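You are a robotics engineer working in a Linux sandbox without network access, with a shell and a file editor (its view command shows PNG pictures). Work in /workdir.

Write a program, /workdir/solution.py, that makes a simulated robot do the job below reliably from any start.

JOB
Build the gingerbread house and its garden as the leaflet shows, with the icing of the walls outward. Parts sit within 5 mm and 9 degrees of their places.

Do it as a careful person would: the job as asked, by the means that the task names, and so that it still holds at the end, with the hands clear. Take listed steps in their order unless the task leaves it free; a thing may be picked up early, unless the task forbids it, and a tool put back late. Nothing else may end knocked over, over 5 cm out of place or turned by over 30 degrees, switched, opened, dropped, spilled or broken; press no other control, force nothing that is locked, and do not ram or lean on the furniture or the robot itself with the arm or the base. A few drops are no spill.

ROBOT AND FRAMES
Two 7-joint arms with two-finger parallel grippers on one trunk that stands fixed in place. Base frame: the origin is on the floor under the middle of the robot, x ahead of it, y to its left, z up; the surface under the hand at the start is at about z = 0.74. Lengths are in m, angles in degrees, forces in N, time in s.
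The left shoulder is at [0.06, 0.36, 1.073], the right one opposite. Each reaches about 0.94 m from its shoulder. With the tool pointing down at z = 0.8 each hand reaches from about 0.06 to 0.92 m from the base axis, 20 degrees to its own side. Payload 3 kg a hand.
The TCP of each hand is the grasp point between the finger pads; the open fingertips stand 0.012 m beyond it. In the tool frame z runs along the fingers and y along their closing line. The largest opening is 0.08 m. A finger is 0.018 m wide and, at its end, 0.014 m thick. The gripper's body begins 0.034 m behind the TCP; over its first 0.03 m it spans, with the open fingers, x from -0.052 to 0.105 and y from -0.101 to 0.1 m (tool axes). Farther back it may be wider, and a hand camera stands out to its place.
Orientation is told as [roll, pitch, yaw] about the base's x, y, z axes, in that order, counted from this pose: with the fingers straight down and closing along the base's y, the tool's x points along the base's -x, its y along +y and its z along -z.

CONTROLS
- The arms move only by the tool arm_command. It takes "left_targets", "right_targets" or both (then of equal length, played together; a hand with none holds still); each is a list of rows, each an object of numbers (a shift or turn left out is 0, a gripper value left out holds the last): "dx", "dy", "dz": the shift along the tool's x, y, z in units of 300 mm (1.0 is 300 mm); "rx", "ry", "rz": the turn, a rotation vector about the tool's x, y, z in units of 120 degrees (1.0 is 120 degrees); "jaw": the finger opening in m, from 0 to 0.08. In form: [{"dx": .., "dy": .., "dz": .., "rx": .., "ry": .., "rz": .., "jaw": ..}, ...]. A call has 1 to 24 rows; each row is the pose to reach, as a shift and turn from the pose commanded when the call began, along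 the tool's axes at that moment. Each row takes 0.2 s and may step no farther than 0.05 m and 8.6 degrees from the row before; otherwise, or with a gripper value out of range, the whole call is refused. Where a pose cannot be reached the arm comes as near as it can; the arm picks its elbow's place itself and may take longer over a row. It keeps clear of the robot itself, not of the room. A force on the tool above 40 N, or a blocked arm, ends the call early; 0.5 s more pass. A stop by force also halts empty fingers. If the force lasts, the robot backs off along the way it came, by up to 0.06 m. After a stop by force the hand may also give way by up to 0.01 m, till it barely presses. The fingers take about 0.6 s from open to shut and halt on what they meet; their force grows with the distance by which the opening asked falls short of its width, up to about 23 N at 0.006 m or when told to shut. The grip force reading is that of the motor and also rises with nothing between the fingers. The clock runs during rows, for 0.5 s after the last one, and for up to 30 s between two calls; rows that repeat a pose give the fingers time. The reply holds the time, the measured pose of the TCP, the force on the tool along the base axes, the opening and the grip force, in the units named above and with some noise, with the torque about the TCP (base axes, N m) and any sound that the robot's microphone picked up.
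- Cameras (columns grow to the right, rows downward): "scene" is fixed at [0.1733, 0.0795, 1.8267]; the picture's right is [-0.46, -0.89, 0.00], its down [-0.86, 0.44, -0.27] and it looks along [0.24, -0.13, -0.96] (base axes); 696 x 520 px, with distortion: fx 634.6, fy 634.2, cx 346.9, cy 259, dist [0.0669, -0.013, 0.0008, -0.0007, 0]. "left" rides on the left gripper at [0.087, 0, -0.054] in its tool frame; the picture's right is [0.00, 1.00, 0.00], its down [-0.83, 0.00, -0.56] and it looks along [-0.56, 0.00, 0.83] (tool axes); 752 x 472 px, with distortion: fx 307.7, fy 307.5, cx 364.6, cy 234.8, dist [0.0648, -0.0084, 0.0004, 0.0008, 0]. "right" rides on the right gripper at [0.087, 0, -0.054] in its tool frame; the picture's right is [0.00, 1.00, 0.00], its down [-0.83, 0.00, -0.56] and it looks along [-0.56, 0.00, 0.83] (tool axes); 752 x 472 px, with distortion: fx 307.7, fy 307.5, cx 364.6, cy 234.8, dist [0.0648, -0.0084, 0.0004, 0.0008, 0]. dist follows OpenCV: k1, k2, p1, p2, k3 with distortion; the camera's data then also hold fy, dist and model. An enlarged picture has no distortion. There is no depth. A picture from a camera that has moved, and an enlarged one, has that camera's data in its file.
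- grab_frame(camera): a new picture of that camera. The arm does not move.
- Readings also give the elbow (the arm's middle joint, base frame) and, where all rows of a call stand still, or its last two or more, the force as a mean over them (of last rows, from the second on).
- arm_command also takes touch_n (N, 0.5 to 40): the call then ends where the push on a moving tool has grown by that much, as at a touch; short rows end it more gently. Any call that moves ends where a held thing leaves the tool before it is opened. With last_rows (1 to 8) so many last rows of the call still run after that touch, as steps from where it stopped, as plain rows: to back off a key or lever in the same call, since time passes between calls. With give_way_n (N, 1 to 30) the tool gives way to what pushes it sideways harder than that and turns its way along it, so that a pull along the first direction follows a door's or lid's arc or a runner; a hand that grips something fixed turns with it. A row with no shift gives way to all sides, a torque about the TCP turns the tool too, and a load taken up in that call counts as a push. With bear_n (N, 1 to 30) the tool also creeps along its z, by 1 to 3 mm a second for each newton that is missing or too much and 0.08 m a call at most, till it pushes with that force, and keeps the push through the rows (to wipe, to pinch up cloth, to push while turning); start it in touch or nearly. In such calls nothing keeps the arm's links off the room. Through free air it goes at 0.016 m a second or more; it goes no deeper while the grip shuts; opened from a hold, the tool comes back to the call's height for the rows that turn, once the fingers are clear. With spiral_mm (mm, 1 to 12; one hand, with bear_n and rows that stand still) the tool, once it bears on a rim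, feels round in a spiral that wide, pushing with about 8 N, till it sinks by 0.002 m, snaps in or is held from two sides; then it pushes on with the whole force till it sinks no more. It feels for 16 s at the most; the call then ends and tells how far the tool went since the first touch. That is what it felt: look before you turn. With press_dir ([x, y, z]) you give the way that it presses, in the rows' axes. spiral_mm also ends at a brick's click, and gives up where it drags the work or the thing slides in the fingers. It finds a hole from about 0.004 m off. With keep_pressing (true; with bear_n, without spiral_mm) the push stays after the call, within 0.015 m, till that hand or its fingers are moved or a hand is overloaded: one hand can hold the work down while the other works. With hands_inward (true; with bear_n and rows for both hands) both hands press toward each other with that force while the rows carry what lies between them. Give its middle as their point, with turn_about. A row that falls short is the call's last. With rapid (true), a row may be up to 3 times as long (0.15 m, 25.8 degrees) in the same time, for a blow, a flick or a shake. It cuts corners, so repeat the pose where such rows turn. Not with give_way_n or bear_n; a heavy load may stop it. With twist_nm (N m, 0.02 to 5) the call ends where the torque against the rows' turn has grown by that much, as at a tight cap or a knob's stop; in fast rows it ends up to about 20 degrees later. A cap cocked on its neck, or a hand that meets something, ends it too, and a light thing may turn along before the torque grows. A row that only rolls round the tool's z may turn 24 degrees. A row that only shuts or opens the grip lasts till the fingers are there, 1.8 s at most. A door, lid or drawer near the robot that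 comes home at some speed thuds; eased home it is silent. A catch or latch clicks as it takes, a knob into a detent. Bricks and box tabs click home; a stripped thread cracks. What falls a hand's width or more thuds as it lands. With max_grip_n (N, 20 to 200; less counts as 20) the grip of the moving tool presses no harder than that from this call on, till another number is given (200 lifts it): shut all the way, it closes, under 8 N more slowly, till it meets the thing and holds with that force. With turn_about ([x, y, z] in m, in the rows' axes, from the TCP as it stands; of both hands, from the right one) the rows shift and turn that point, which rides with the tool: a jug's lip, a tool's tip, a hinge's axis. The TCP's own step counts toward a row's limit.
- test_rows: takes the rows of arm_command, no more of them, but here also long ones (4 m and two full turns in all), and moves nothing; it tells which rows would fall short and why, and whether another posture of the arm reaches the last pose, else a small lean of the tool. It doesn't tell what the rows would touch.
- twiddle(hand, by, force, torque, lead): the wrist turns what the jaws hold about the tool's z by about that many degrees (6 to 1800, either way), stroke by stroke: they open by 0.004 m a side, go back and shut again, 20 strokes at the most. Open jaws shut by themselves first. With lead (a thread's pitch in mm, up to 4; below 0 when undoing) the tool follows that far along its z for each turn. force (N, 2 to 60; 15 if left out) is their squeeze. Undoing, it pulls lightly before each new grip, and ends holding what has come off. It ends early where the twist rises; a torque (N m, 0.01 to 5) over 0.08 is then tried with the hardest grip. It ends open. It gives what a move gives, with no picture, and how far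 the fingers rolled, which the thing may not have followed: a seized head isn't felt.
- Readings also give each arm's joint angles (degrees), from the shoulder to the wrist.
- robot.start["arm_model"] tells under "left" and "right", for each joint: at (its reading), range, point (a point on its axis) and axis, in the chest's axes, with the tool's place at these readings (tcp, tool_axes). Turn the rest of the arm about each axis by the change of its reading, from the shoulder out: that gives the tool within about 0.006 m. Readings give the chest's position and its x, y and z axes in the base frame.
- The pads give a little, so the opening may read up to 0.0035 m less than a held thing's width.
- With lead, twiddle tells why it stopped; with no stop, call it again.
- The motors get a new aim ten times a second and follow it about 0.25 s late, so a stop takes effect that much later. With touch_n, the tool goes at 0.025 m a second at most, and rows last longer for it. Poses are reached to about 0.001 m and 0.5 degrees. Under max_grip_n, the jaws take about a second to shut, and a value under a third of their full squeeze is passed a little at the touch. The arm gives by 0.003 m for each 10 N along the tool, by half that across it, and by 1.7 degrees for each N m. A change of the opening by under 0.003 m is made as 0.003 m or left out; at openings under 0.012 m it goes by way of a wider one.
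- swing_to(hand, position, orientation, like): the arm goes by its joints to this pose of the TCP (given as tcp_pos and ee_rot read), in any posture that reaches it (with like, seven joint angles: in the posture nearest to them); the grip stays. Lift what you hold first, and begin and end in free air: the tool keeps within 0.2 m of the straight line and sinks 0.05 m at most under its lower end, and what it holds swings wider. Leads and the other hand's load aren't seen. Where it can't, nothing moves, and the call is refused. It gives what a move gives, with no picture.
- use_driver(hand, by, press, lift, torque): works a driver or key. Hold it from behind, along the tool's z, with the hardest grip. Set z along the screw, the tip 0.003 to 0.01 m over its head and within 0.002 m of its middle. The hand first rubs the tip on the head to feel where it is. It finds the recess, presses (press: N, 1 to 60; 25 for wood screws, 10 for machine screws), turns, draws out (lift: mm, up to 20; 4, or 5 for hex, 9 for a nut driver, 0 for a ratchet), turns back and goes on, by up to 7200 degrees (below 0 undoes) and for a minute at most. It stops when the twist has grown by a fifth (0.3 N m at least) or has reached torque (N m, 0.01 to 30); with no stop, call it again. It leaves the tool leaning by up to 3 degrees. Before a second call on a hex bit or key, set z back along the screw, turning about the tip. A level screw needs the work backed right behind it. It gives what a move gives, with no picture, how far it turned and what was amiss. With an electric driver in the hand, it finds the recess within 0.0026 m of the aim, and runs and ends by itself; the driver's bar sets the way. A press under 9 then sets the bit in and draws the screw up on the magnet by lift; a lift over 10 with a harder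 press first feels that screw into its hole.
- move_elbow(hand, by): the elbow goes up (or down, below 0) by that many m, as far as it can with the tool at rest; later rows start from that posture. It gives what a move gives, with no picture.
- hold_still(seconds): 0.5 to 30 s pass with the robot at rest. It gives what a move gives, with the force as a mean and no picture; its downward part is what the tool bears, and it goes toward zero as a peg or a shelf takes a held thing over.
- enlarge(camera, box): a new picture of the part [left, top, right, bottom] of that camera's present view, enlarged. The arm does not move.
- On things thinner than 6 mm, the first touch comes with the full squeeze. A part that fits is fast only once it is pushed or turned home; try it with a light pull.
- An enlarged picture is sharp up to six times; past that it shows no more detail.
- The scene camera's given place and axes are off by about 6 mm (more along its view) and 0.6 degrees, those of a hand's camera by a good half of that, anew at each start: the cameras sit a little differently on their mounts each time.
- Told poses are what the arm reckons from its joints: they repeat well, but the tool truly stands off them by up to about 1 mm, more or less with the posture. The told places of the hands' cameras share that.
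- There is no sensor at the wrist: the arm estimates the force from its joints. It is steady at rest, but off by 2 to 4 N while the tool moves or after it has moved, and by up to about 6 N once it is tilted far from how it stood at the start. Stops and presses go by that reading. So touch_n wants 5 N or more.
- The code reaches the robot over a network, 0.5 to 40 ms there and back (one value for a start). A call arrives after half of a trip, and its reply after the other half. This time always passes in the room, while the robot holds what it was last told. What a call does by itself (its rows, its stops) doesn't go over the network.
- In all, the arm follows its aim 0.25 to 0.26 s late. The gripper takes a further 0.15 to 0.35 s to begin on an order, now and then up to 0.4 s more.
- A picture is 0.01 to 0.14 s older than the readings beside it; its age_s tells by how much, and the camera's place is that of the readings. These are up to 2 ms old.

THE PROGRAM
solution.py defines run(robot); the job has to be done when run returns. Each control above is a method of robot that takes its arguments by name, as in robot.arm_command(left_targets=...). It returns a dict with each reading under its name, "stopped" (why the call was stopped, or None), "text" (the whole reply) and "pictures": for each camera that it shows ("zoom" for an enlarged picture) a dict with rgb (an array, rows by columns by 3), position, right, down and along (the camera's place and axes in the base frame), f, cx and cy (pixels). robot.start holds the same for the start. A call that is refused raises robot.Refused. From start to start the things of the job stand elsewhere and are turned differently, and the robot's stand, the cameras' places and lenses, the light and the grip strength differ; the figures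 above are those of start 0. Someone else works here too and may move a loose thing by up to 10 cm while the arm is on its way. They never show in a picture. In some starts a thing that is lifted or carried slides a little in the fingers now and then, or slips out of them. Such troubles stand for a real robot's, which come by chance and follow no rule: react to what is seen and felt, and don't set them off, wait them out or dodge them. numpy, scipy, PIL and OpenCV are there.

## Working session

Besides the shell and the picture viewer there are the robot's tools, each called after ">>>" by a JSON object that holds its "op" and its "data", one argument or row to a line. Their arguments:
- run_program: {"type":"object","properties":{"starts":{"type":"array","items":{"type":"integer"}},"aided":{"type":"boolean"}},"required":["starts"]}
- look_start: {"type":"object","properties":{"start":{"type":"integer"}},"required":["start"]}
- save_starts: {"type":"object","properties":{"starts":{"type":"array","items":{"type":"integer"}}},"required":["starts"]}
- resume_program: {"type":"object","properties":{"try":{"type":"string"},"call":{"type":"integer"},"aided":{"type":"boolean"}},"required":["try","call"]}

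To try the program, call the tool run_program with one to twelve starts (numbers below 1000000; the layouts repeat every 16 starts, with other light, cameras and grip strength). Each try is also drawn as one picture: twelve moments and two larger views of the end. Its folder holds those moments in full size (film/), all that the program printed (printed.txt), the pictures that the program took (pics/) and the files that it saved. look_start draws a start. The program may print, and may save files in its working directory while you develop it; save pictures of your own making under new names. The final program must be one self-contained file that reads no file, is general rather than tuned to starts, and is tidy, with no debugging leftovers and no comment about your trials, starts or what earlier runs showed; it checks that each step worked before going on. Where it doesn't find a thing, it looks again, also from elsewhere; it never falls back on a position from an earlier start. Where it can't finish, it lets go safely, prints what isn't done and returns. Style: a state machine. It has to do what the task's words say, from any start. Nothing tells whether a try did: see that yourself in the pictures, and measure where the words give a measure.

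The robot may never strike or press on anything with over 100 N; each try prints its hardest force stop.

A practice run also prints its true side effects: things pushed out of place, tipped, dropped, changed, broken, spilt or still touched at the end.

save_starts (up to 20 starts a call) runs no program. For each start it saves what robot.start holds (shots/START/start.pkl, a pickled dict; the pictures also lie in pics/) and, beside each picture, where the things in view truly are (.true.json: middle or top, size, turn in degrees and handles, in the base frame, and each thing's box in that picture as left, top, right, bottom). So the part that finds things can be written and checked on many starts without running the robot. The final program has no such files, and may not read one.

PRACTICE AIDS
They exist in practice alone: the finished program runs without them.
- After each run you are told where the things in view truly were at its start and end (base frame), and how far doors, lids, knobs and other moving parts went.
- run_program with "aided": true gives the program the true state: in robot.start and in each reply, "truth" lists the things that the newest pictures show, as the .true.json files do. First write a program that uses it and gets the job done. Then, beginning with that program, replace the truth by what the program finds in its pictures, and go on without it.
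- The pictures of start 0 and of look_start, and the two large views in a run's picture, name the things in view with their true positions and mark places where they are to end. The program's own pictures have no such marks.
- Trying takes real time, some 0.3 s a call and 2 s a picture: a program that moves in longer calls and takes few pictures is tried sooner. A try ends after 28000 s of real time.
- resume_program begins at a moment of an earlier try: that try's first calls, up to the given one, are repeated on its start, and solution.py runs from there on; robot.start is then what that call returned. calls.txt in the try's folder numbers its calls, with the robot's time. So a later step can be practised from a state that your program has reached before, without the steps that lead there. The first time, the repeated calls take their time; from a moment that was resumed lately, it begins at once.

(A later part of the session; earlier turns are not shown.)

```bash
cd /workdir; wc -l dev/src/*.py; cat dev/src/50_arm.py
```

```text
    92 dev/src/10_geometry.py
   195 dev/src/20_shapes.py
   334 dev/src/30_vision.py
   115 dev/src/35_search.py
   253 dev/src/40_parts.py
   224 dev/src/50_arm.py
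   371 dev/src/60_plan.py
   565 dev/src/65_world.py
   520 dev/src/70_job.py
  2669 total


# ----------------------------------------------------------------------------------------- arms

class Setback(Exception):
    """A step did not go as planned."""


class Chain:
    """The joints of an arm: where they put the tool, and which of their angles put it at a pose."""

    EASE = np.array([0, 10, 0, 110, 0, 65, -45.0])
    GIVE = np.array([100, 80, 80, 80, 110, 90, 170.0])
    SEEDS = np.array([(q3 / -2, 15, q3, 110, q5, 65, q7) for q3, q5 in ((0, 0), (50, -70), (-50, 70), (30, 70), (-30, -70))
                      for q7 in (-160, -45, 70)])

    def __init__(self, model, chest, side):
        self.side, self.zero = side, np.array(model["at"])
        self.low, self.high = np.array(model["range"]).T
        self.axes = unit(np.array(model["axis"])) @ chest[:3, :3].T
        self.points = moved(chest, 1000 * np.array(model["point"]))
        self.tool = chest @ told_pose(model["tcp"], model["tool_axes"])
        self.crosses = np.cross(np.eye(3), self.axes[:, None])

    def forward(self, joints):
        """The tool's poses, and the points and axes of the joints, for rows of joint angles."""
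        turns = np.radians(joints - self.zero)[..., None, None]
        turns = np.eye(3) + np.sin(turns) * self.crosses + (1 - np.cos(turns)) * (self.crosses @ self.crosses)
        pose, points, axes = np.tile(np.eye(4), (len(joints), 1, 1)), [], []
        for k in range(7):
            points.append(pose[:, :3, :3] @ self.points[k] + pose[:, :3, 3])
            axes.append(pose[:, :3, :3] @ self.axes[k])
            pose[:, :3, :3] = pose[:, :3, :3] @ turns[:, k]
            pose[:, :3, 3] = points[k] - pose[:, :3, :3] @ self.points[k]
        return pose @ self.tool, np.stack(points, 1), np.stack(axes, 1)

    def strain(self, joints):
        """How awkward each posture is."""
        room = np.minimum(joints - self.low, self.high - joints)
        return (((joints - self.EASE) / self.GIVE) ** 2 + 3 * ramp(room, 28, 0) ** 2).sum(-1)

    def solve(self, goal, joints, relax):
        """Steers rows of joint angles to the pose, easing their strain if told to; also tells which got there."""
        for left in range(30 if relax else 10, -1, -1):
            pose, points, axes = self.forward(joints)
            slopes = np.concatenate([np.cross(axes, pose[:, None, :3, 3] - points) / 300, axes], 2)
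            miss = np.c_[(goal[:3, 3] - pose[:, :3, 3]) / 300,
                         Rotation.from_matrix(goal[:3, :3] @ pose[:, :3, :3].transpose(0, 2, 1)).as_rotvec()]
            square = slopes.transpose(0, 2, 1) @ slopes
            drift = np.zeros_like(joints)
            if relax and left > 4:
                below, above = (self.strain(joints[:, None] + nudge * np.eye(7)) for nudge in (-0.5, 0.5))
                drift = np.clip(6 * (below - above), -0.2, 0.2)
            rest = miss[..., None] - slopes.transpose(0, 2, 1) @ drift[..., None]
            step = np.degrees((slopes @ np.linalg.solve(square + 0.002 * np.eye(6), rest))[..., 0] + drift)
            step /= np.maximum(np.abs(step).max(1, keepdims=True) / 25, 1)
            joints = np.clip(joints + step, self.low + 3, self.high - 3)
        return joints, (norm(miss) < 0.004) & (np.linalg.eigvalsh(square)[:, 0] > 0.07 ** 2)

    def follow(self, joints, goal):
        """The posture that an arm would come to on a straight way to the goal, or None."""
        joints, reached = self.solve(goal, joints[None], False)
        return joints[0] if reached[0] else None

    def spheres(self, joints):
        """Balls that hold the arm from the elbow to the flange, as centres for each posture, and radii.

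        The forearm bulges out to one side of the wrist.
        """
        pose, points, axes = self.forward(joints)
        elbow, wrist, bulge = points[:, 3], points[:, 4], -self.side * axes[:, 5]
        centres = [elbow + share * (wrist - elbow) for share in (0, 0.25, 0.5, 0.75, 1)]
        centres += [wrist + out * bulge - back * axes[:, 4] for out, back in ((80, 0), (78, 65), (62, 125))]
        centres = np.concatenate([np.stack(centres, 1), moved(pose, [(0, 0, -255), (0, 0, -215), (0, 0, -150)])], 1)
        return centres, np.array([110, 95, 80, 75, 72, 58, 50, 48, 50, 62, 60.0])


def told_pose(position, axes):
    pose = frame(1000 * np.array(position))
    pose[:3, :3] = Rotation.from_matrix(np.array(axes).T).as_matrix()
    return pose


class Rig:
    """The robot, its latest readings and its two arms."""

    def __init__(self, robot):
        self.robot, self.readings = robot, robot.start
        self.arms = [Arm(self, "left"), Arm(self, "right")]

    def call(self, control, **arguments):
        try:
            reply = getattr(self.robot, control)(**arguments)
        except self.robot.Refused as refusal:
            raise Setback(f"{control} was refused: {refusal}") from refusal
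        if "left_tcp_pos" in reply:
            self.readings = reply
        return reply


class Arm:
    """One arm with its gripper and its camera.

    Its load is the part that it holds, at the pose held in the tool's frame.  Its mishaps are the poses
    of the tool at which something has gone wrong in the present step.
    """

    def __init__(self, rig, name):
        self.rig, self.name, self.side = rig, name, 1 if name == "left" else -1
        start = rig.readings
        self.chain = Chain(start["arm_model"][name], told_pose(start["chest position"], start["chest axes"]), self.side)
        self.picture = start["pictures"][name]
        self.shift, self.gain = np.zeros(3), np.ones(3)
        self.load, self.held, self.pinched, self.mishaps = None, None, 0.0, []
        self.mount = inverse(self.tool) @ told_pose(self.picture["position"],
                                                    [self.picture[axis] for axis in ("right", "down", "along")])

    def reading(self, name):
        return np.array(self.rig.readings[f"{self.name}_{name}"], float)

    @property
    def tool(self):
        return frame(1000 * self.reading("tcp_pos") + self.shift, *self.reading("ee_rot")) @ DOWN

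    @property
    def joints(self):
        return self.reading("joint angles")

    @property
    def opening(self):
        return 1000 * float(self.reading("grip_width"))

    @property
    def squeeze(self):
        return float(self.reading("gripper_force"))

    @property
    def other(self):
        return self.rig.arms[self.side > 0]

    def command(self, rows, **options):
        return self.rig.call("arm_command", **{f"{self.name}_targets": rows}, **options)["stopped"]

    def grip(self, opening):
        """Sets the opening.  The force limit is lifted near the shut end, where it would make the jaws hunt."""
        self.command([{"jaw": float(np.clip(opening, 0, 80)) / 1000}] * 3, max_grip_n=20 if opening > 10 else 200)

    def pinch(self, width):
        """Closes on a thing of this width just firmly enough to carry it, since the parts are soft or brittle."""
        self.grip(width - (3.7 if width > 12 else 2.45))
        if self.squeeze < (6.5 if 12 > width and self.opening > width - 0.8 else 3.5):
            self.grip(width - 6.7)
        self.pinched = self.opening

    def gripping(self):
        """Whether something is still between the fingers.  A grip that has gone slack is tightened first."""
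        if self.squeeze < 2.5 and self.opening > self.pinched - 2.5:
            self.grip(self.opening - 5)
        return self.squeeze > 1.5 and self.opening > self.pinched - 2.5

    def stands_at(self, goal):
        miss = offset(self.tool, goal)
        return norm(miss[:3]) < 5 and norm(miss[3:]) < 3

    def rows(self, goal, pace, lead=None):
        """The rows of a straight move to the goal; with a lead, the first row goes to that pose."""
        first, last = np.zeros(6) if lead is None else offset(self.tool, lead), offset(self.tool, goal)
        count = int(np.ceil(max(norm((last - first)[:3]) / pace, norm((last - first)[3:]) / 6, 1)))
        steps = np.linspace(first, last, count + 1)[lead is None:] / (300, 300, 300, 120, 120, 120)
        return [dict(zip(("dx", "dy", "dz", "rx", "ry", "rz"), step.tolist())) for step in steps]

    def glide(self, goal, pace=20.0, touch=None, lead=None):
        """Moves straight to the goal, by pace in each row.  Returns whether nothing stopped it."""
        for _ in range(8):
            rows = self.rows(goal, pace, lead)
            if self.command(rows[:24], **({"touch_n": touch} if touch else {})):
                return False
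            if len(rows) <= 24:
                break
            lead = None
        return True

    def reach(self, goal, pace=20.0, touch=None):
        """Like glide, where the way should be free.  Returns whether the arm could go all the way."""
        if not self.glide(goal, pace, touch):
            raise Setback(f"the {self.name} hand was held up")
        return self.stands_at(goal)

    def move(self, goal, pace=20.0, touch=None):
        """Like reach, where the goal should be within reach."""
        if not self.reach(goal, pace, touch):
            raise Setback(f"the {self.name} hand fell short")

    def swing(self, joints):
        """Swings to a posture.  Returns whether the robot knew a way there."""
        goal = self.chain.forward(joints[None])[0][0]
        turn = Rotation.from_matrix((goal @ DOWN)[:3, :3]).as_euler("xyz", degrees=True)
        try:
            reply = self.rig.call("swing_to", hand=self.name, position=((goal[:3, 3] - self.shift) / 1000).tolist(),
                                  orientation=turn.tolist(), like=joints.tolist())
        except Setback:
            return False
        if reply["stopped"]:
            raise Setback(f"the {self.name} arm was stopped: {reply['stopped']}")
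        return True

    def camera(self, tool):
        """The camera as it would stand with the tool at a pose."""
        return Camera(self.picture, tool @ self.mount,
                      hand_bodies(tool, self.opening) + hand_bodies(self.other.tool, self.other.opening))

    def look(self, point=None, radius=None):
        """Takes a picture; with a point, an enlarged one that shows the given radius round it."""
        self.rig.call("hold_still", seconds=0.5)
        camera, picture = self.camera(self.tool), None
        if point is not None:
            half = max(radius * camera.focus[0] / norm(point - camera.origin), camera.size[1] / 8)
            half = half * camera.size / camera.size[1]
            if half[1] < camera.size[1] / 2.6:
                middle = np.clip(camera.project(point)[0], half, camera.size - half)
                window = np.r_[middle - half, middle + half].astype(int).tolist()
                picture = self.rig.call("enlarge", camera=self.name, box=window)["pictures"]["zoom"]
        picture = picture or self.rig.call("grab_frame", camera=self.name)["pictures"][self.name]
        return View(picture, camera.pose, camera.hands, self.gain)
```

```bash
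cd /workdir; cat dev/src/70_job.py
```

```text
# ------------------------------------------------------------------------------------------ job

State = Enum("State", "SURVEY NEXT CHOOSE SEARCH STUDY PLAN DRAG PICK HAND_OVER CARRY ALIGN MEASURE SEAT "
                      "STRAIGHTEN RELEASE VERIFY INSPECT RECOVER LET_GO PARK DONE")


class Job:
    """The state machine.  Each state is a method that returns the next state or raises a Setback.

    Any other error counts as a setback too, so that the job never ends with a part left in the hand.
    """

    PATIENCE = 12
    SLIP_TURNS = (-32, -17, 17, 32)

    def __init__(self, robot):
        self.world = World(Rig(robot))
        self.strategy = Strategy(self.world)
        self.surveyed, self.inspections = False, 0
        # The present step: the part that it needs, and the part that is being moved for it.
        self.step, self.setbacks, self.searches, self.redone = None, 0, 0, 0
        self.needed = self.part = self.last_seen = None
        # The present move: its plan, where the part came from, and how it is being set down.
        self.route = self.origin = self.arm = self.wide = None
        self.stance = self.seat_pose = self.height = self.failed = None
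        self.way, self.drift, self.failures, self.seatings, self.measures, self.short = UP, np.eye(4), 0, 0, 0, 0.0
        self.hold_doubted = self.witnessed = self.base_checked = False

    def run(self):
        state = State.SURVEY
        while state is not State.DONE:
            try:
                state = getattr(self, state.name.lower())()
            except Exception as setback:
                print(f"{self.step.kind.name if self.step else 'table'}, {state.name.lower()}: {setback}")
                self.setbacks, self.failed = self.setbacks + 1, state
                following = State.RECOVER if self.setbacks < self.PATIENCE + 3 else State.LET_GO
                state = {State.LET_GO: State.PARK, State.PARK: State.DONE}.get(state, following)
        for step in self.steps_left():
            print(f"Not done: {step.kind.name}")

    def steps_left(self):
        return [step for step in STEPS if not any(part.step is step for part in self.world.parts)]

    def candidates(self):
        return [part for part in self.world.unbuilt() if part.kind is self.step.kind]

    @property
    def strict(self):
        """Whether a part that is only just within its bounds is still worth seating anew."""
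        return self.redone < 4 and self.setbacks < 7

    # Finding out what to do.

    def survey(self):
        self.world.survey()
        self.surveyed = True
        return State.NEXT

    def next(self):
        left = self.steps_left()
        self.step, self.last_seen = left[0] if left else None, None
        self.setbacks = self.searches = self.redone = 0
        for arm in self.world.arms:
            arm.mishaps = []
        return State.CHOOSE if left else State.INSPECT

    def choose(self):
        """Of the parts that would do for the step, takes the easiest; but first one that is a hindrance."""
        parts = [part for part in self.candidates() if part.pose is not None]
        if self.setbacks >= self.PATIENCE:
            return State.PARK
        if len(parts) < len(self.candidates()) and not (parts and self.searches > 3):
            return State.SEARCH
        goal = self.strategy.goal(self.step)

        def effort(part):
            if norm(part.pose[:3, 3] - goal.pose[:3, 3]) < 45:
                return 0
            plan = self.strategy.direct(part, goal)
            return plan.cost if plan else 99 + part.detours // 3 - part.centre[2] / 100 - part.pose[2, 2]

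        self.needed = min(parts, key=effort) if len(parts) > 1 else parts[0]
        self.part = self.strategy.hindrance(self.step, self.needed) or self.needed
        return State.PLAN if self.part.slab is self.world.rack else State.STUDY

    def search(self):
        """Looks for the step's parts, first where one was last seen and then farther and farther from there."""
        world, from_rack = self.world, any(self.step.kind is kind for kind, _ in RACK_PARTS)
        near = self.last_seen if self.last_seen is not None else (world.rack if from_rack else world.board).centre
        places = [slab.centre + (x, 0, 0) for slab in world.slabs for x in (0, 150, -150)]
        places += [world.board.centre + (0, -170, 0), world.rack.centre + (0, 170, 0)]
        places = [near, *sorted(places, key=lambda place: norm((place - near)[:2]) + 150 * (norm((place - near)[:2]) < 70))]
        self.searches += 1
        if self.searches == 2:
            world.recheck()
        world.sweep(places[(self.searches - 1) % len(places)], world.unbuilt())
        for part in self.candidates():
            if part.pose is None and part.trace is not None:
                world.pry(part)
        if all(part.pose is None for part in self.candidates()):
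            raise Setback("not found")
        return State.CHOOSE

    def study(self):
        """Looks closely at the chosen part, to know just how it lies."""
        world, part = self.world, self.part
        if self.setbacks >= self.PATIENCE:
            return State.PARK
        self.last_seen = part.centre
        views = world.study(part)
        found = world.fit_part(part, views)
        if found.quality < 0.7 and not part.slab:
            other = world.discover(part, views, part.centre, part.shape.radius)
            if other and other.quality > max(found.quality + 0.1, 0.55) and norm(offset(part.pose, other.pose)[:3]) > 25:
                part.pose, self.setbacks = other.pose, self.setbacks + 0.5
                return State.STUDY
            found = other if other and other.quality > found.quality + 0.1 else found
        if found.quality > (0.35 if part.slab else 0.55):
            part.pose = found.pose
            world.face(part, views)
            return State.PLAN
        self.setbacks += 0.5
        if world.recheck():
            return State.CHOOSE
        part.pose, part.slab, self.searches = None, None, 0
        return State.SEARCH

    def plan(self):
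        """Plans to bring the part to its place, to set it down in a better way first or to clear what hinders it."""
        part, strategy, due = self.part, self.strategy, self.part is self.needed
        goal = strategy.goal(next(step for step in self.steps_left() if step.kind is part.kind))
        if due and self.world.in_place(part.pose, self.step, False):
            self.route = None if self.world.in_place(part.pose, self.step, self.strict) else strategy.direct(part, goal)
            if self.route and self.route.cost < 12:
                return State.PICK
            part.slab, part.step = self.world.base, self.step
            return State.NEXT
        self.route = strategy.route(part, goal, None if due else self.needed)
        if self.route:
            drag = self.route.pick.cost + self.setbacks > 11 and part.detours < 3 and strategy.drag(part)
            return State.DRAG if drag and drag.stance.cost < 0 else State.PICK
        if strategy.within_reach(part):
            part.detours += 1
            raise Setback(f"no grip would bring the {part.kind.name} to a free place")
        self.part = strategy.obstacle(part) or part
        return State.DRAG if self.part is part else State.STUDY

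    # Moving a part.

    def approach(self, arm, stance, opening):
        """Brings the hand over the part and looks at it once more.  Returns the tool's pose for it, None if it is gone."""
        world, part = self.world, self.part
        self.arm, self.wide, self.way, self.height, self.last_seen = arm, opening, stance.way, None, part.centre
        arm.mishaps.append(stance.tool)
        arm.grip(opening)
        above = shifted(backed_off(stance.tool, self.way), 35 * self.way)
        joints = arm.chain.follow(stance.joints, above)
        world.bring(arm, above, stance.joints if joints is None else joints)
        view = arm.look(part.centre, part.shape.radius + 15)
        found = fit(part, [view], world.scene(part), (1, 1, 0.3, 0.3, 0.3, 1), (4, 2.5, 1.5), frame(part.centre))
        if found.quality < 0.4 and view.fill(part, world.scene(part))[1] > 0.25:
            self.setbacks += 1
            return None
        return shifted(stance.tool, (found.quality > 0.4) * (moved(found.pose, part.shape.centre) - part.centre))

    def drag(self):
        """Slides a part that lies too tight for a grip to where there is room, with the shut fingers."""
        world, part, drag = self.world, self.part, self.strategy.drag(self.part)
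        part.detours += 1
        if not drag:
            raise Setback(f"no grip would do for the {part.kind.name}")
        arm, tool = drag.arm, self.approach(drag.arm, drag.stance, 0)
        if tool is None:
            return State.STUDY
        arm.move(backed_off(tool, self.way), 5, touch=10)
        arm.move(tool, 2.5, touch=8)
        if drag.push[2]:
            arm.glide(raised(tool, -9), 0.8, touch=5)
            arm.glide(raised(arm.tool, -0.6), 0.6)
        arm.glide(shifted(arm.tool, drag.shift + 5 * drag.push * (1, 1, 0)), 3, touch=11 if drag.push[2] else 7)
        arm.glide(shifted(arm.tool, -4 * drag.push), 2)
        part.pose, self.setbacks = shifted(part.pose, (arm.tool - tool)[:3, 3] * (1, 1, 0)), self.setbacks + 1
        self.open_and_rise()
        world.sweep(part.centre, world.unbuilt())
        return State.CHOOSE

    def grasp(self, arm, hold):
        """Closes the fingers on the part, which then is the arm's load."""
        part = self.part
        arm.pinch(hold.width)
        if not (arm.gripping() and -5.5 < arm.opening - hold.width < 2.5 and arm.opening > 2):
            raise Setback(f"the fingers closed to {arm.opening:.0f} mm")
        part.shape = part.kind.shape.squashed(hold.tool[:3, 1], min((arm.opening + 0.3 + arm.squeeze / 50) / hold.width, 1))
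        arm.load, arm.held, self.failures, self.seatings, self.drift = part, inverse(hold.tool), 0, 0, np.eye(4)

    def pick(self):
        """Grips the part and lifts it, unless it only needs to be righted."""
        part, (_, arm, hold, stance, target, relay) = self.part, self.route
        tool = self.approach(arm, stance, hold.width + 2 * stance.gap)
        if tool is None:
            return State.STUDY
        arm.move(backed_off(tool, self.way), 5, touch=10)
        arm.move(tool, 2.5, touch=8)
        self.grasp(arm, hold)
        arm.mishaps.pop()
        self.hold_doubted, self.base_checked = target.depth > 10 and (part.pegged or not part.slab), False
        self.origin = Target(part.pose, part.slab, *((part.kind.depth, RETURN_DROPS) if part.slab else (0, LOOSE_DROPS)))
        if part.kind is LOLLY and target.step and part.slab is target.slab:
            for upright in self.world.relief(part).placings(LOLLY, hold.tool, hold.width, target):
                if norm(offset(arm.tool, upright.tool)) < 20 and not upright.drop:
                    self.stance = upright
                    return State.STRAIGHTEN
        way, part.slab = part.pose[:3, 2] if part.slab and part.kind.depth else self.way, None
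        arm.move(shifted(arm.tool, way * 25), 4)
        self.way = UP
        return State.HAND_OVER if relay else State.CARRY

    def hand_over(self):
        """Holds the part upright in the air, looks how it sits there, and takes it over from above with the other hand."""
        world, part, giver, (offer, posture, onward) = self.world, self.part, self.arm, self.route.relay
        taker, wide = onward.arm, onward.hold.width + 2 * onward.pick.gap
        self.check_hold()
        world.park(taker)
        world.bring(giver, offer, posture)
        self.check_hold()
        taker.grip(wide)
        above = raised(onward.pick.tool, 200)
        joints = taker.chain.follow(onward.pick.joints, above)
        if joints is None or not world.planner(taker).visit([(above, joints)]):
            raise Setback("the hands cannot meet")
        self.refit([taker.look(part.centre, part.shape.radius + 40), giver.look()], range(-75, 76, 15))
        slip = giver.tool @ giver.held @ self.route.hold.tool @ inverse(offer)
        near, tool = slip @ raised(onward.pick.tool, 50), slip @ onward.pick.tool
        hand = np.vstack([moved(body.pose, body.shape.skin) for pose in (near, tool) for body in hand_bodies(pose, wide)])
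        room = distance_to(hand_bodies(giver.tool, giver.opening), hand)
        if room < 1.5 or angle(tool[:3, 2], onward.pick.tool[:3, 2]) > 40:
            self.failures += 5
            raise Setback("the part has slipped too far to be taken over")
        try:
            taker.move(near, 15, touch=12)
            taker.move(tool, 2.5, touch=8)
            self.grasp(taker, onward.hold)
        except Setback:
            taker.grip(wide)
            taker.move(near, 5)
            taker.move(above)
            raise
        slab, pose = world.vacancies(part.kind)[0]
        self.arm, self.route, self.origin = taker, onward, Target(pose, slab, part.kind.depth, RETURN_DROPS)
        giver.load, self.hold_doubted = None, True
        giver.grip(self.wide)
        giver.move(giver.tool @ frame((0, 0, -60)), 5)
        taker.move(raised(taker.tool, 150))
        return State.CARRY

    def check_hold(self):
        if not self.arm.gripping():
            raise Setback("the part slipped out of the fingers")
        self.part.pose = self.drift @ self.arm.tool @ self.arm.held

    def tool_at(self, height, askew=False):
        """Where the tool has to be told to go for the held part to stand at a height over its place."""
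        middle = frame(self.seat_pose[:3, 3])
        pose = raised(middle @ frame(rz=askew * self.route.target.turn) @ inverse(middle) @ self.seat_pose, height)
        return inverse(self.drift) @ pose @ inverse(self.arm.held)

    def carry(self):
        """Brings the part over its place, to where it hangs clear of all round it."""
        world, arm, part, target = self.world, self.arm, self.part, self.route.target
        self.drift, self.measures, self.witnessed = np.eye(4), 0, False
        self.check_hold()
        planner = world.planner(arm)
        placings = planner.relief.placings(part.kind, inverse(arm.held), self.route.hold.width, target)
        self.stance = planner.best_stance(placings)
        if not self.stance:
            self.failures += 5
            raise Setback("the part cannot be set down with this grip")
        self.seat_pose, self.wide = self.stance.tool @ arm.held, self.route.hold.width + 2 * self.stance.gap
        heights = np.arange(target.depth + 12 + 20 * self.hold_doubted, 150, 4)
        poses = np.array([self.tool_at(height, True) @ arm.held for height in heights])
        self.height = heights[np.argmax(planner.relief.clearance(moved(poses, part.kind.shape.skin)) >= 7)]
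        above = self.tool_at(self.height, True)
        arm.mishaps.append(self.stance.tool)
        if norm(offset(arm.tool, above)) < 25:
            arm.move(above, 4, touch=10)
        else:
            joints = arm.chain.follow(self.stance.joints, above)
            world.bring(arm, above, self.stance.joints if joints is None else joints)
        arm.mishaps.pop()
        return State.ALIGN

    # Setting a part down.

    def look_at_place(self):
        """The view from the hand.  On the base, it tells how far the hand truly stands off its told pose."""
        world, view, before = self.world, self.arm.look(), self.world.base.pose
        if self.route.target.slab is world.base and angle(view.origin - self.route.target.mouth, UP) < 70:
            if world.follow(world.base, [view]):
                self.seat_pose = world.base.pose @ inverse(before) @ self.seat_pose
                self.drift = world.anchor(view, self.seat_pose[:3, 3])
            elif not self.base_checked:
                self.base_checked = not world.recheck()
                raise Setback("the base was not seen in its place")
        return view

    def looks_at_place(self):
        """The same, after the view of the other hand if that still stands by as a witness."""
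        views = [self.look_at_place()]
        if self.witnessed:
            place = moved(self.seat_pose, self.part.shape.centre)
            views.insert(0, self.arm.other.look(place, self.part.shape.radius + 55))
            self.world.anchor(views[0], place)
        return views

    def has_turned(self, views, margin):
        """Whether the views show the part to have turned in the fingers, as clearly as the margin asks."""
        self.check_hold()
        part, tool, scene = self.part, self.drift @ self.arm.tool, self.world.scene(self.part)
        believed = fit(part, views, scene, (0.5, 0.4, 0.5, 0.4, 0.6, 0.4), (2.5, 1.5), tool)
        rival = max((fit(Body(part.shape, tool @ frame(ry=turn) @ self.arm.held), views, scene, (1, 0.3, 1, 0.4, 4, 0.4),
                         (5, 3, 1.5), tool) for turn in self.SLIP_TURNS), key=lambda found: found.quality * found.support)
        return (rival.quality > believed.quality + margin and rival.support > (1 + margin) * believed.support + 20 * margin
                and difference(part.kind.shape, rival.pose, part.pose)[1] > 8)

    def refit(self, views, turns):
        """Finds in the views how the held part sits in the fingers; it may have slid, or made one of the turns."""
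        self.check_hold()
        arm, part, scene = self.arm, self.part, self.world.scene(self.part)
        tool = self.drift @ arm.tool
        guesses = [(0, slid(part.kind, part.pose, views, scene)), (0.06, raised(part.pose, -7)),
                   (0.1, raised(part.pose, -14))]
        guesses += [(0.08, tool @ frame(ry=turn) @ arm.held) for turn in turns]
        spread = np.array([2, 0.6, 2, 2.5, 5, 2.5]) * (1 if len(views) > 1 else 0.3)
        fits = [(fit(Body(part.shape, pose), views, scene, spread, (6, 4, 2.5, 1.5), tool), doubt)
                for doubt, pose in guesses]
        found = max(fits, key=lambda pair: pair[0].quality - pair[1] * (1 + 20 / (pair[0].support + 1)))[0]
        if found.quality > 0.35:
            arm.held = inverse(tool) @ found.pose

    def align(self):
        """Checks the part against its place, and lowers it to just over the mouth."""
        depth = self.route.target.depth
        self.check_hold()
        turned_away = self.has_turned([self.look_at_place()], 0.2 if self.measures else 0.08)
        if (turned_away or self.hold_doubted) and self.measures < 2:
            return State.MEASURE
        if self.height < depth + 25:
            return State.SEAT
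        self.arm.move(self.tool_at(self.height - 4, True), 3, touch=8)
        self.height = depth + 12
        self.arm.move(self.tool_at(self.height, True), 2.5, touch=7)
        return State.ALIGN

    def measure(self):
        """Finds how the part sits in the fingers, with the other hand's camera looking at it from the side."""
        world, arm, part = self.world, self.arm, self.part
        self.height = max(self.height, self.route.target.depth + 32)
        arm.move(self.tool_at(self.height, True), 5, touch=10)
        view = self.look_at_place()
        self.check_hold()
        witness = world.planner(arm.other)
        witness.others = np.array([arm.joints, self.stance.joints])
        views = world.examine(part, view, witness)
        self.refit(views, self.SLIP_TURNS)
        self.hold_doubted, self.witnessed, self.measures = False, len(views) > 1, self.measures + 1
        return State.ALIGN

    def seat(self):
        """Lowers the part gently into its place; after two misses, each time a little to another side."""
        arm, target, drop = self.arm, self.route.target, self.stance.drop
        self.seatings += 1
        if self.seatings > 2:
            self.drift = shifted(self.drift, 1.4 * frame(rz=120 * self.seatings)[:3, 0])
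        if not target.slab and self.failures:
            arm.glide(self.tool_at(drop), 1.5, 7)
            return State.RELEASE
        if target.turn:
            arm.move(self.tool_at(self.height - 2), 2, touch=10)
        arm.move(self.tool_at(max(target.depth, drop) + 5), 2, touch=7)
        goal = self.tool_at(drop)
        if not arm.glide(goal, 1.5, 7, self.tool_at(max(target.depth, drop) + 3)) and arm.tool[2, 3] > goal[2, 3] + 2:
            arm.glide(goal, 1.0, 9)
        self.check_hold()
        self.short = arm.tool[2, 3] - goal[2, 3]
        if self.short > np.clip(target.depth - 5.5 - drop, 2.5 if target.slab else 7, 8):
            raise Setback(f"the part was held up {self.short:.0f} mm over its place")
        if target.depth and self.seatings < 4 and self.has_turned(self.looks_at_place(), 0.2):
            raise Setback("the part has turned in the fingers")
        return State.RELEASE

    def straighten(self):
        """Rights the lollipop that leans in its hole, without lifting it."""
        self.seat_pose, self.wide = self.stance.tool @ self.arm.held, self.route.hold.width + 2 * self.stance.gap
        self.short, self.witnessed = 0, False
        self.look_at_place()
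        self.arm.move(self.tool_at(0), 1.2, touch=10)
        self.check_hold()
        return State.RELEASE

    def open_and_rise(self):
        arm = self.arm
        if arm.load:
            arm.load.shape, arm.load = arm.load.kind.shape, None
        arm.grip(self.wide)
        arm.move(backed_off(arm.tool, self.way), 5)
        arm.move(shifted(arm.tool, 35 * self.way), 10)
        self.way = UP

    def release(self):
        """Lets go.  The lollipop is first leaned on the rim of its wide hole, so that it does not topple across it."""
        arm, part, target = self.arm, self.part, self.route.target
        if part.kind is LOLLY and target.step:
            across = unit(np.cross(arm.tool[:3, 1], UP))
            arm.glide(shifted(arm.tool, across * np.copysign(3.3, -across @ self.origin.pose[:3, 2])), 1.2)
        part.pose, part.slab, part.detours = self.seat_pose, target.slab, part.detours + (not target.step)
        self.open_and_rise()
        if target is self.origin:
            self.last_seen, self.searches = self.world.base.centre, 0
            return State.SEARCH
        return State.VERIFY if target.step else State.CHOOSE

    def verify(self):
        """Checks that the part sits in its place: from the hands as they stand and, in any doubt, from the side."""
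        world, part = self.world, self.part
        views = self.looks_at_place()
        part.pose = shifted(self.seat_pose, -self.step.aside * world.base.pose[:3, 0])
        found, bar = world.judge(part, views), 0.6
        if found.quality < bar or self.short > 2 or not world.in_place(found.pose, self.step, True):
            found = world.judge(part, world.examine(part, views[-1]))
            bar = 0.45 if self.short > 2 else 0.2 if part.kind.depth > 10 else 0.38
        if found.quality < bar or not world.in_place(found.pose, self.step, self.strict):
            self.redone += 1
            self.condemn(part, found)
            raise Setback("the part does not sit in its place")
        part.pose, part.step = found.pose, self.step
        return State.NEXT

    def condemn(self, part, found):
        """Takes back the belief that the part is built in."""
        near = norm(found.pose[:3, 3] - part.pose[:3, 3]) < 12 and part.kind.depth > 10
        part.pose, part.slab, part.step = found.pose if found.quality > 0.4 else None, part.slab if near else None, None

    def inspect(self):
        """Looks over the whole house from the top down, and does again what is no longer in its place.

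        A part cannot have moved while one that rests on it is still in its place.
        """
        world = self.world
        self.inspections += 1
        if self.inspections > 4:
            return State.PARK
        points = np.vstack([part.marks[::8] for part in world.parts])
        views = world.views_of(points, world.scene(), 4, (300,), (30, 50), None)
        if not world.follow(world.base, views) and world.recheck():
            return State.INSPECT
        for view in views:
            world.anchor(view, world.base.centre)
        faults = {}
        for part in (part for step in STEPS[::-1] for part in world.parts if part.step is step):
            if any(part.bears(other) for other in world.parts if other not in faults):
                continue
            found, strict = world.judge(part, views), part.kind is LOLLY and self.inspections < 3
            if found.quality < 0.45 or not world.in_place(found.pose, part.step, strict):
                closer = world.examine(part, None)
                found = world.judge(part, closer)
                missing = any(fill < 0.4 and shown > 0.3 for fill, shown in (view.fill(part, world.scene(part))
                                                                             for view in closer))
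                if missing or (found.quality > 0.5 and not world.in_place(found.pose, part.step, strict)):
                    faults[part] = found
        for part, found in faults.items():
            print(f"{part.kind.name}: no longer in its place")
            self.condemn(part, found)
        return State.NEXT if self.steps_left() else State.PARK

    # When things go wrong, and at the end.

    def recover(self):
        """After a setback: tries again with the part if it is still held, or puts it back; else begins the step anew."""
        arm = self.arm
        if not self.surveyed:
            return State.SURVEY if self.setbacks < 3 else State.PARK
        if arm and arm.load and arm.gripping():
            if self.height and norm((arm.tool @ arm.held - self.seat_pose)[:2, 3]) < 15:
                arm.move(raised(arm.tool, max(self.tool_at(self.height)[2, 3] - arm.tool[2, 3], 0)), 3)
            self.hold_doubted = True
            self.failures += {State.HAND_OVER: 3, State.CARRY: 2}.get(self.failed, 1)
            if self.failures >= 5 or (self.setbacks >= self.PATIENCE and self.route.target.step):
                arm.mishaps.append(self.route.pick.tool)
                self.check_hold()
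                tried = self.route.target is self.origin
                self.origin = self.strategy.refuge(arm, self.route.hold.width, self.origin, tried)
                self.route, self.failures, self.seatings = self.route._replace(target=self.origin, relay=None), 0, 0
            return State.HAND_OVER if self.route.relay else State.CARRY
        if arm and arm.load:
            self.part.pose, self.part.slab, self.last_seen, self.searches = None, None, arm.tool[:3, 3], 0
            arm.glide(raised(arm.tool, 5), 5)
            self.open_and_rise()
            return State.SEARCH
        if arm and arm.tool[2, 3] < self.world.table + 160:
            self.open_and_rise()
        return State.CHOOSE if self.step else State.INSPECT

    def let_go(self):
        """Lowers what is still held until it touches something, and leaves it there."""
        if self.arm and self.arm.load:
            self.arm.glide(raised(self.arm.tool, self.world.table + 15 - self.arm.tool[2, 3]), 3, touch=6)
            self.open_and_rise()
        return State.PARK

    def park(self):
        for arm in self.world.arms:
            self.world.park(arm)
        return State.DONE


def run(robot):
    Job(robot).run()
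```

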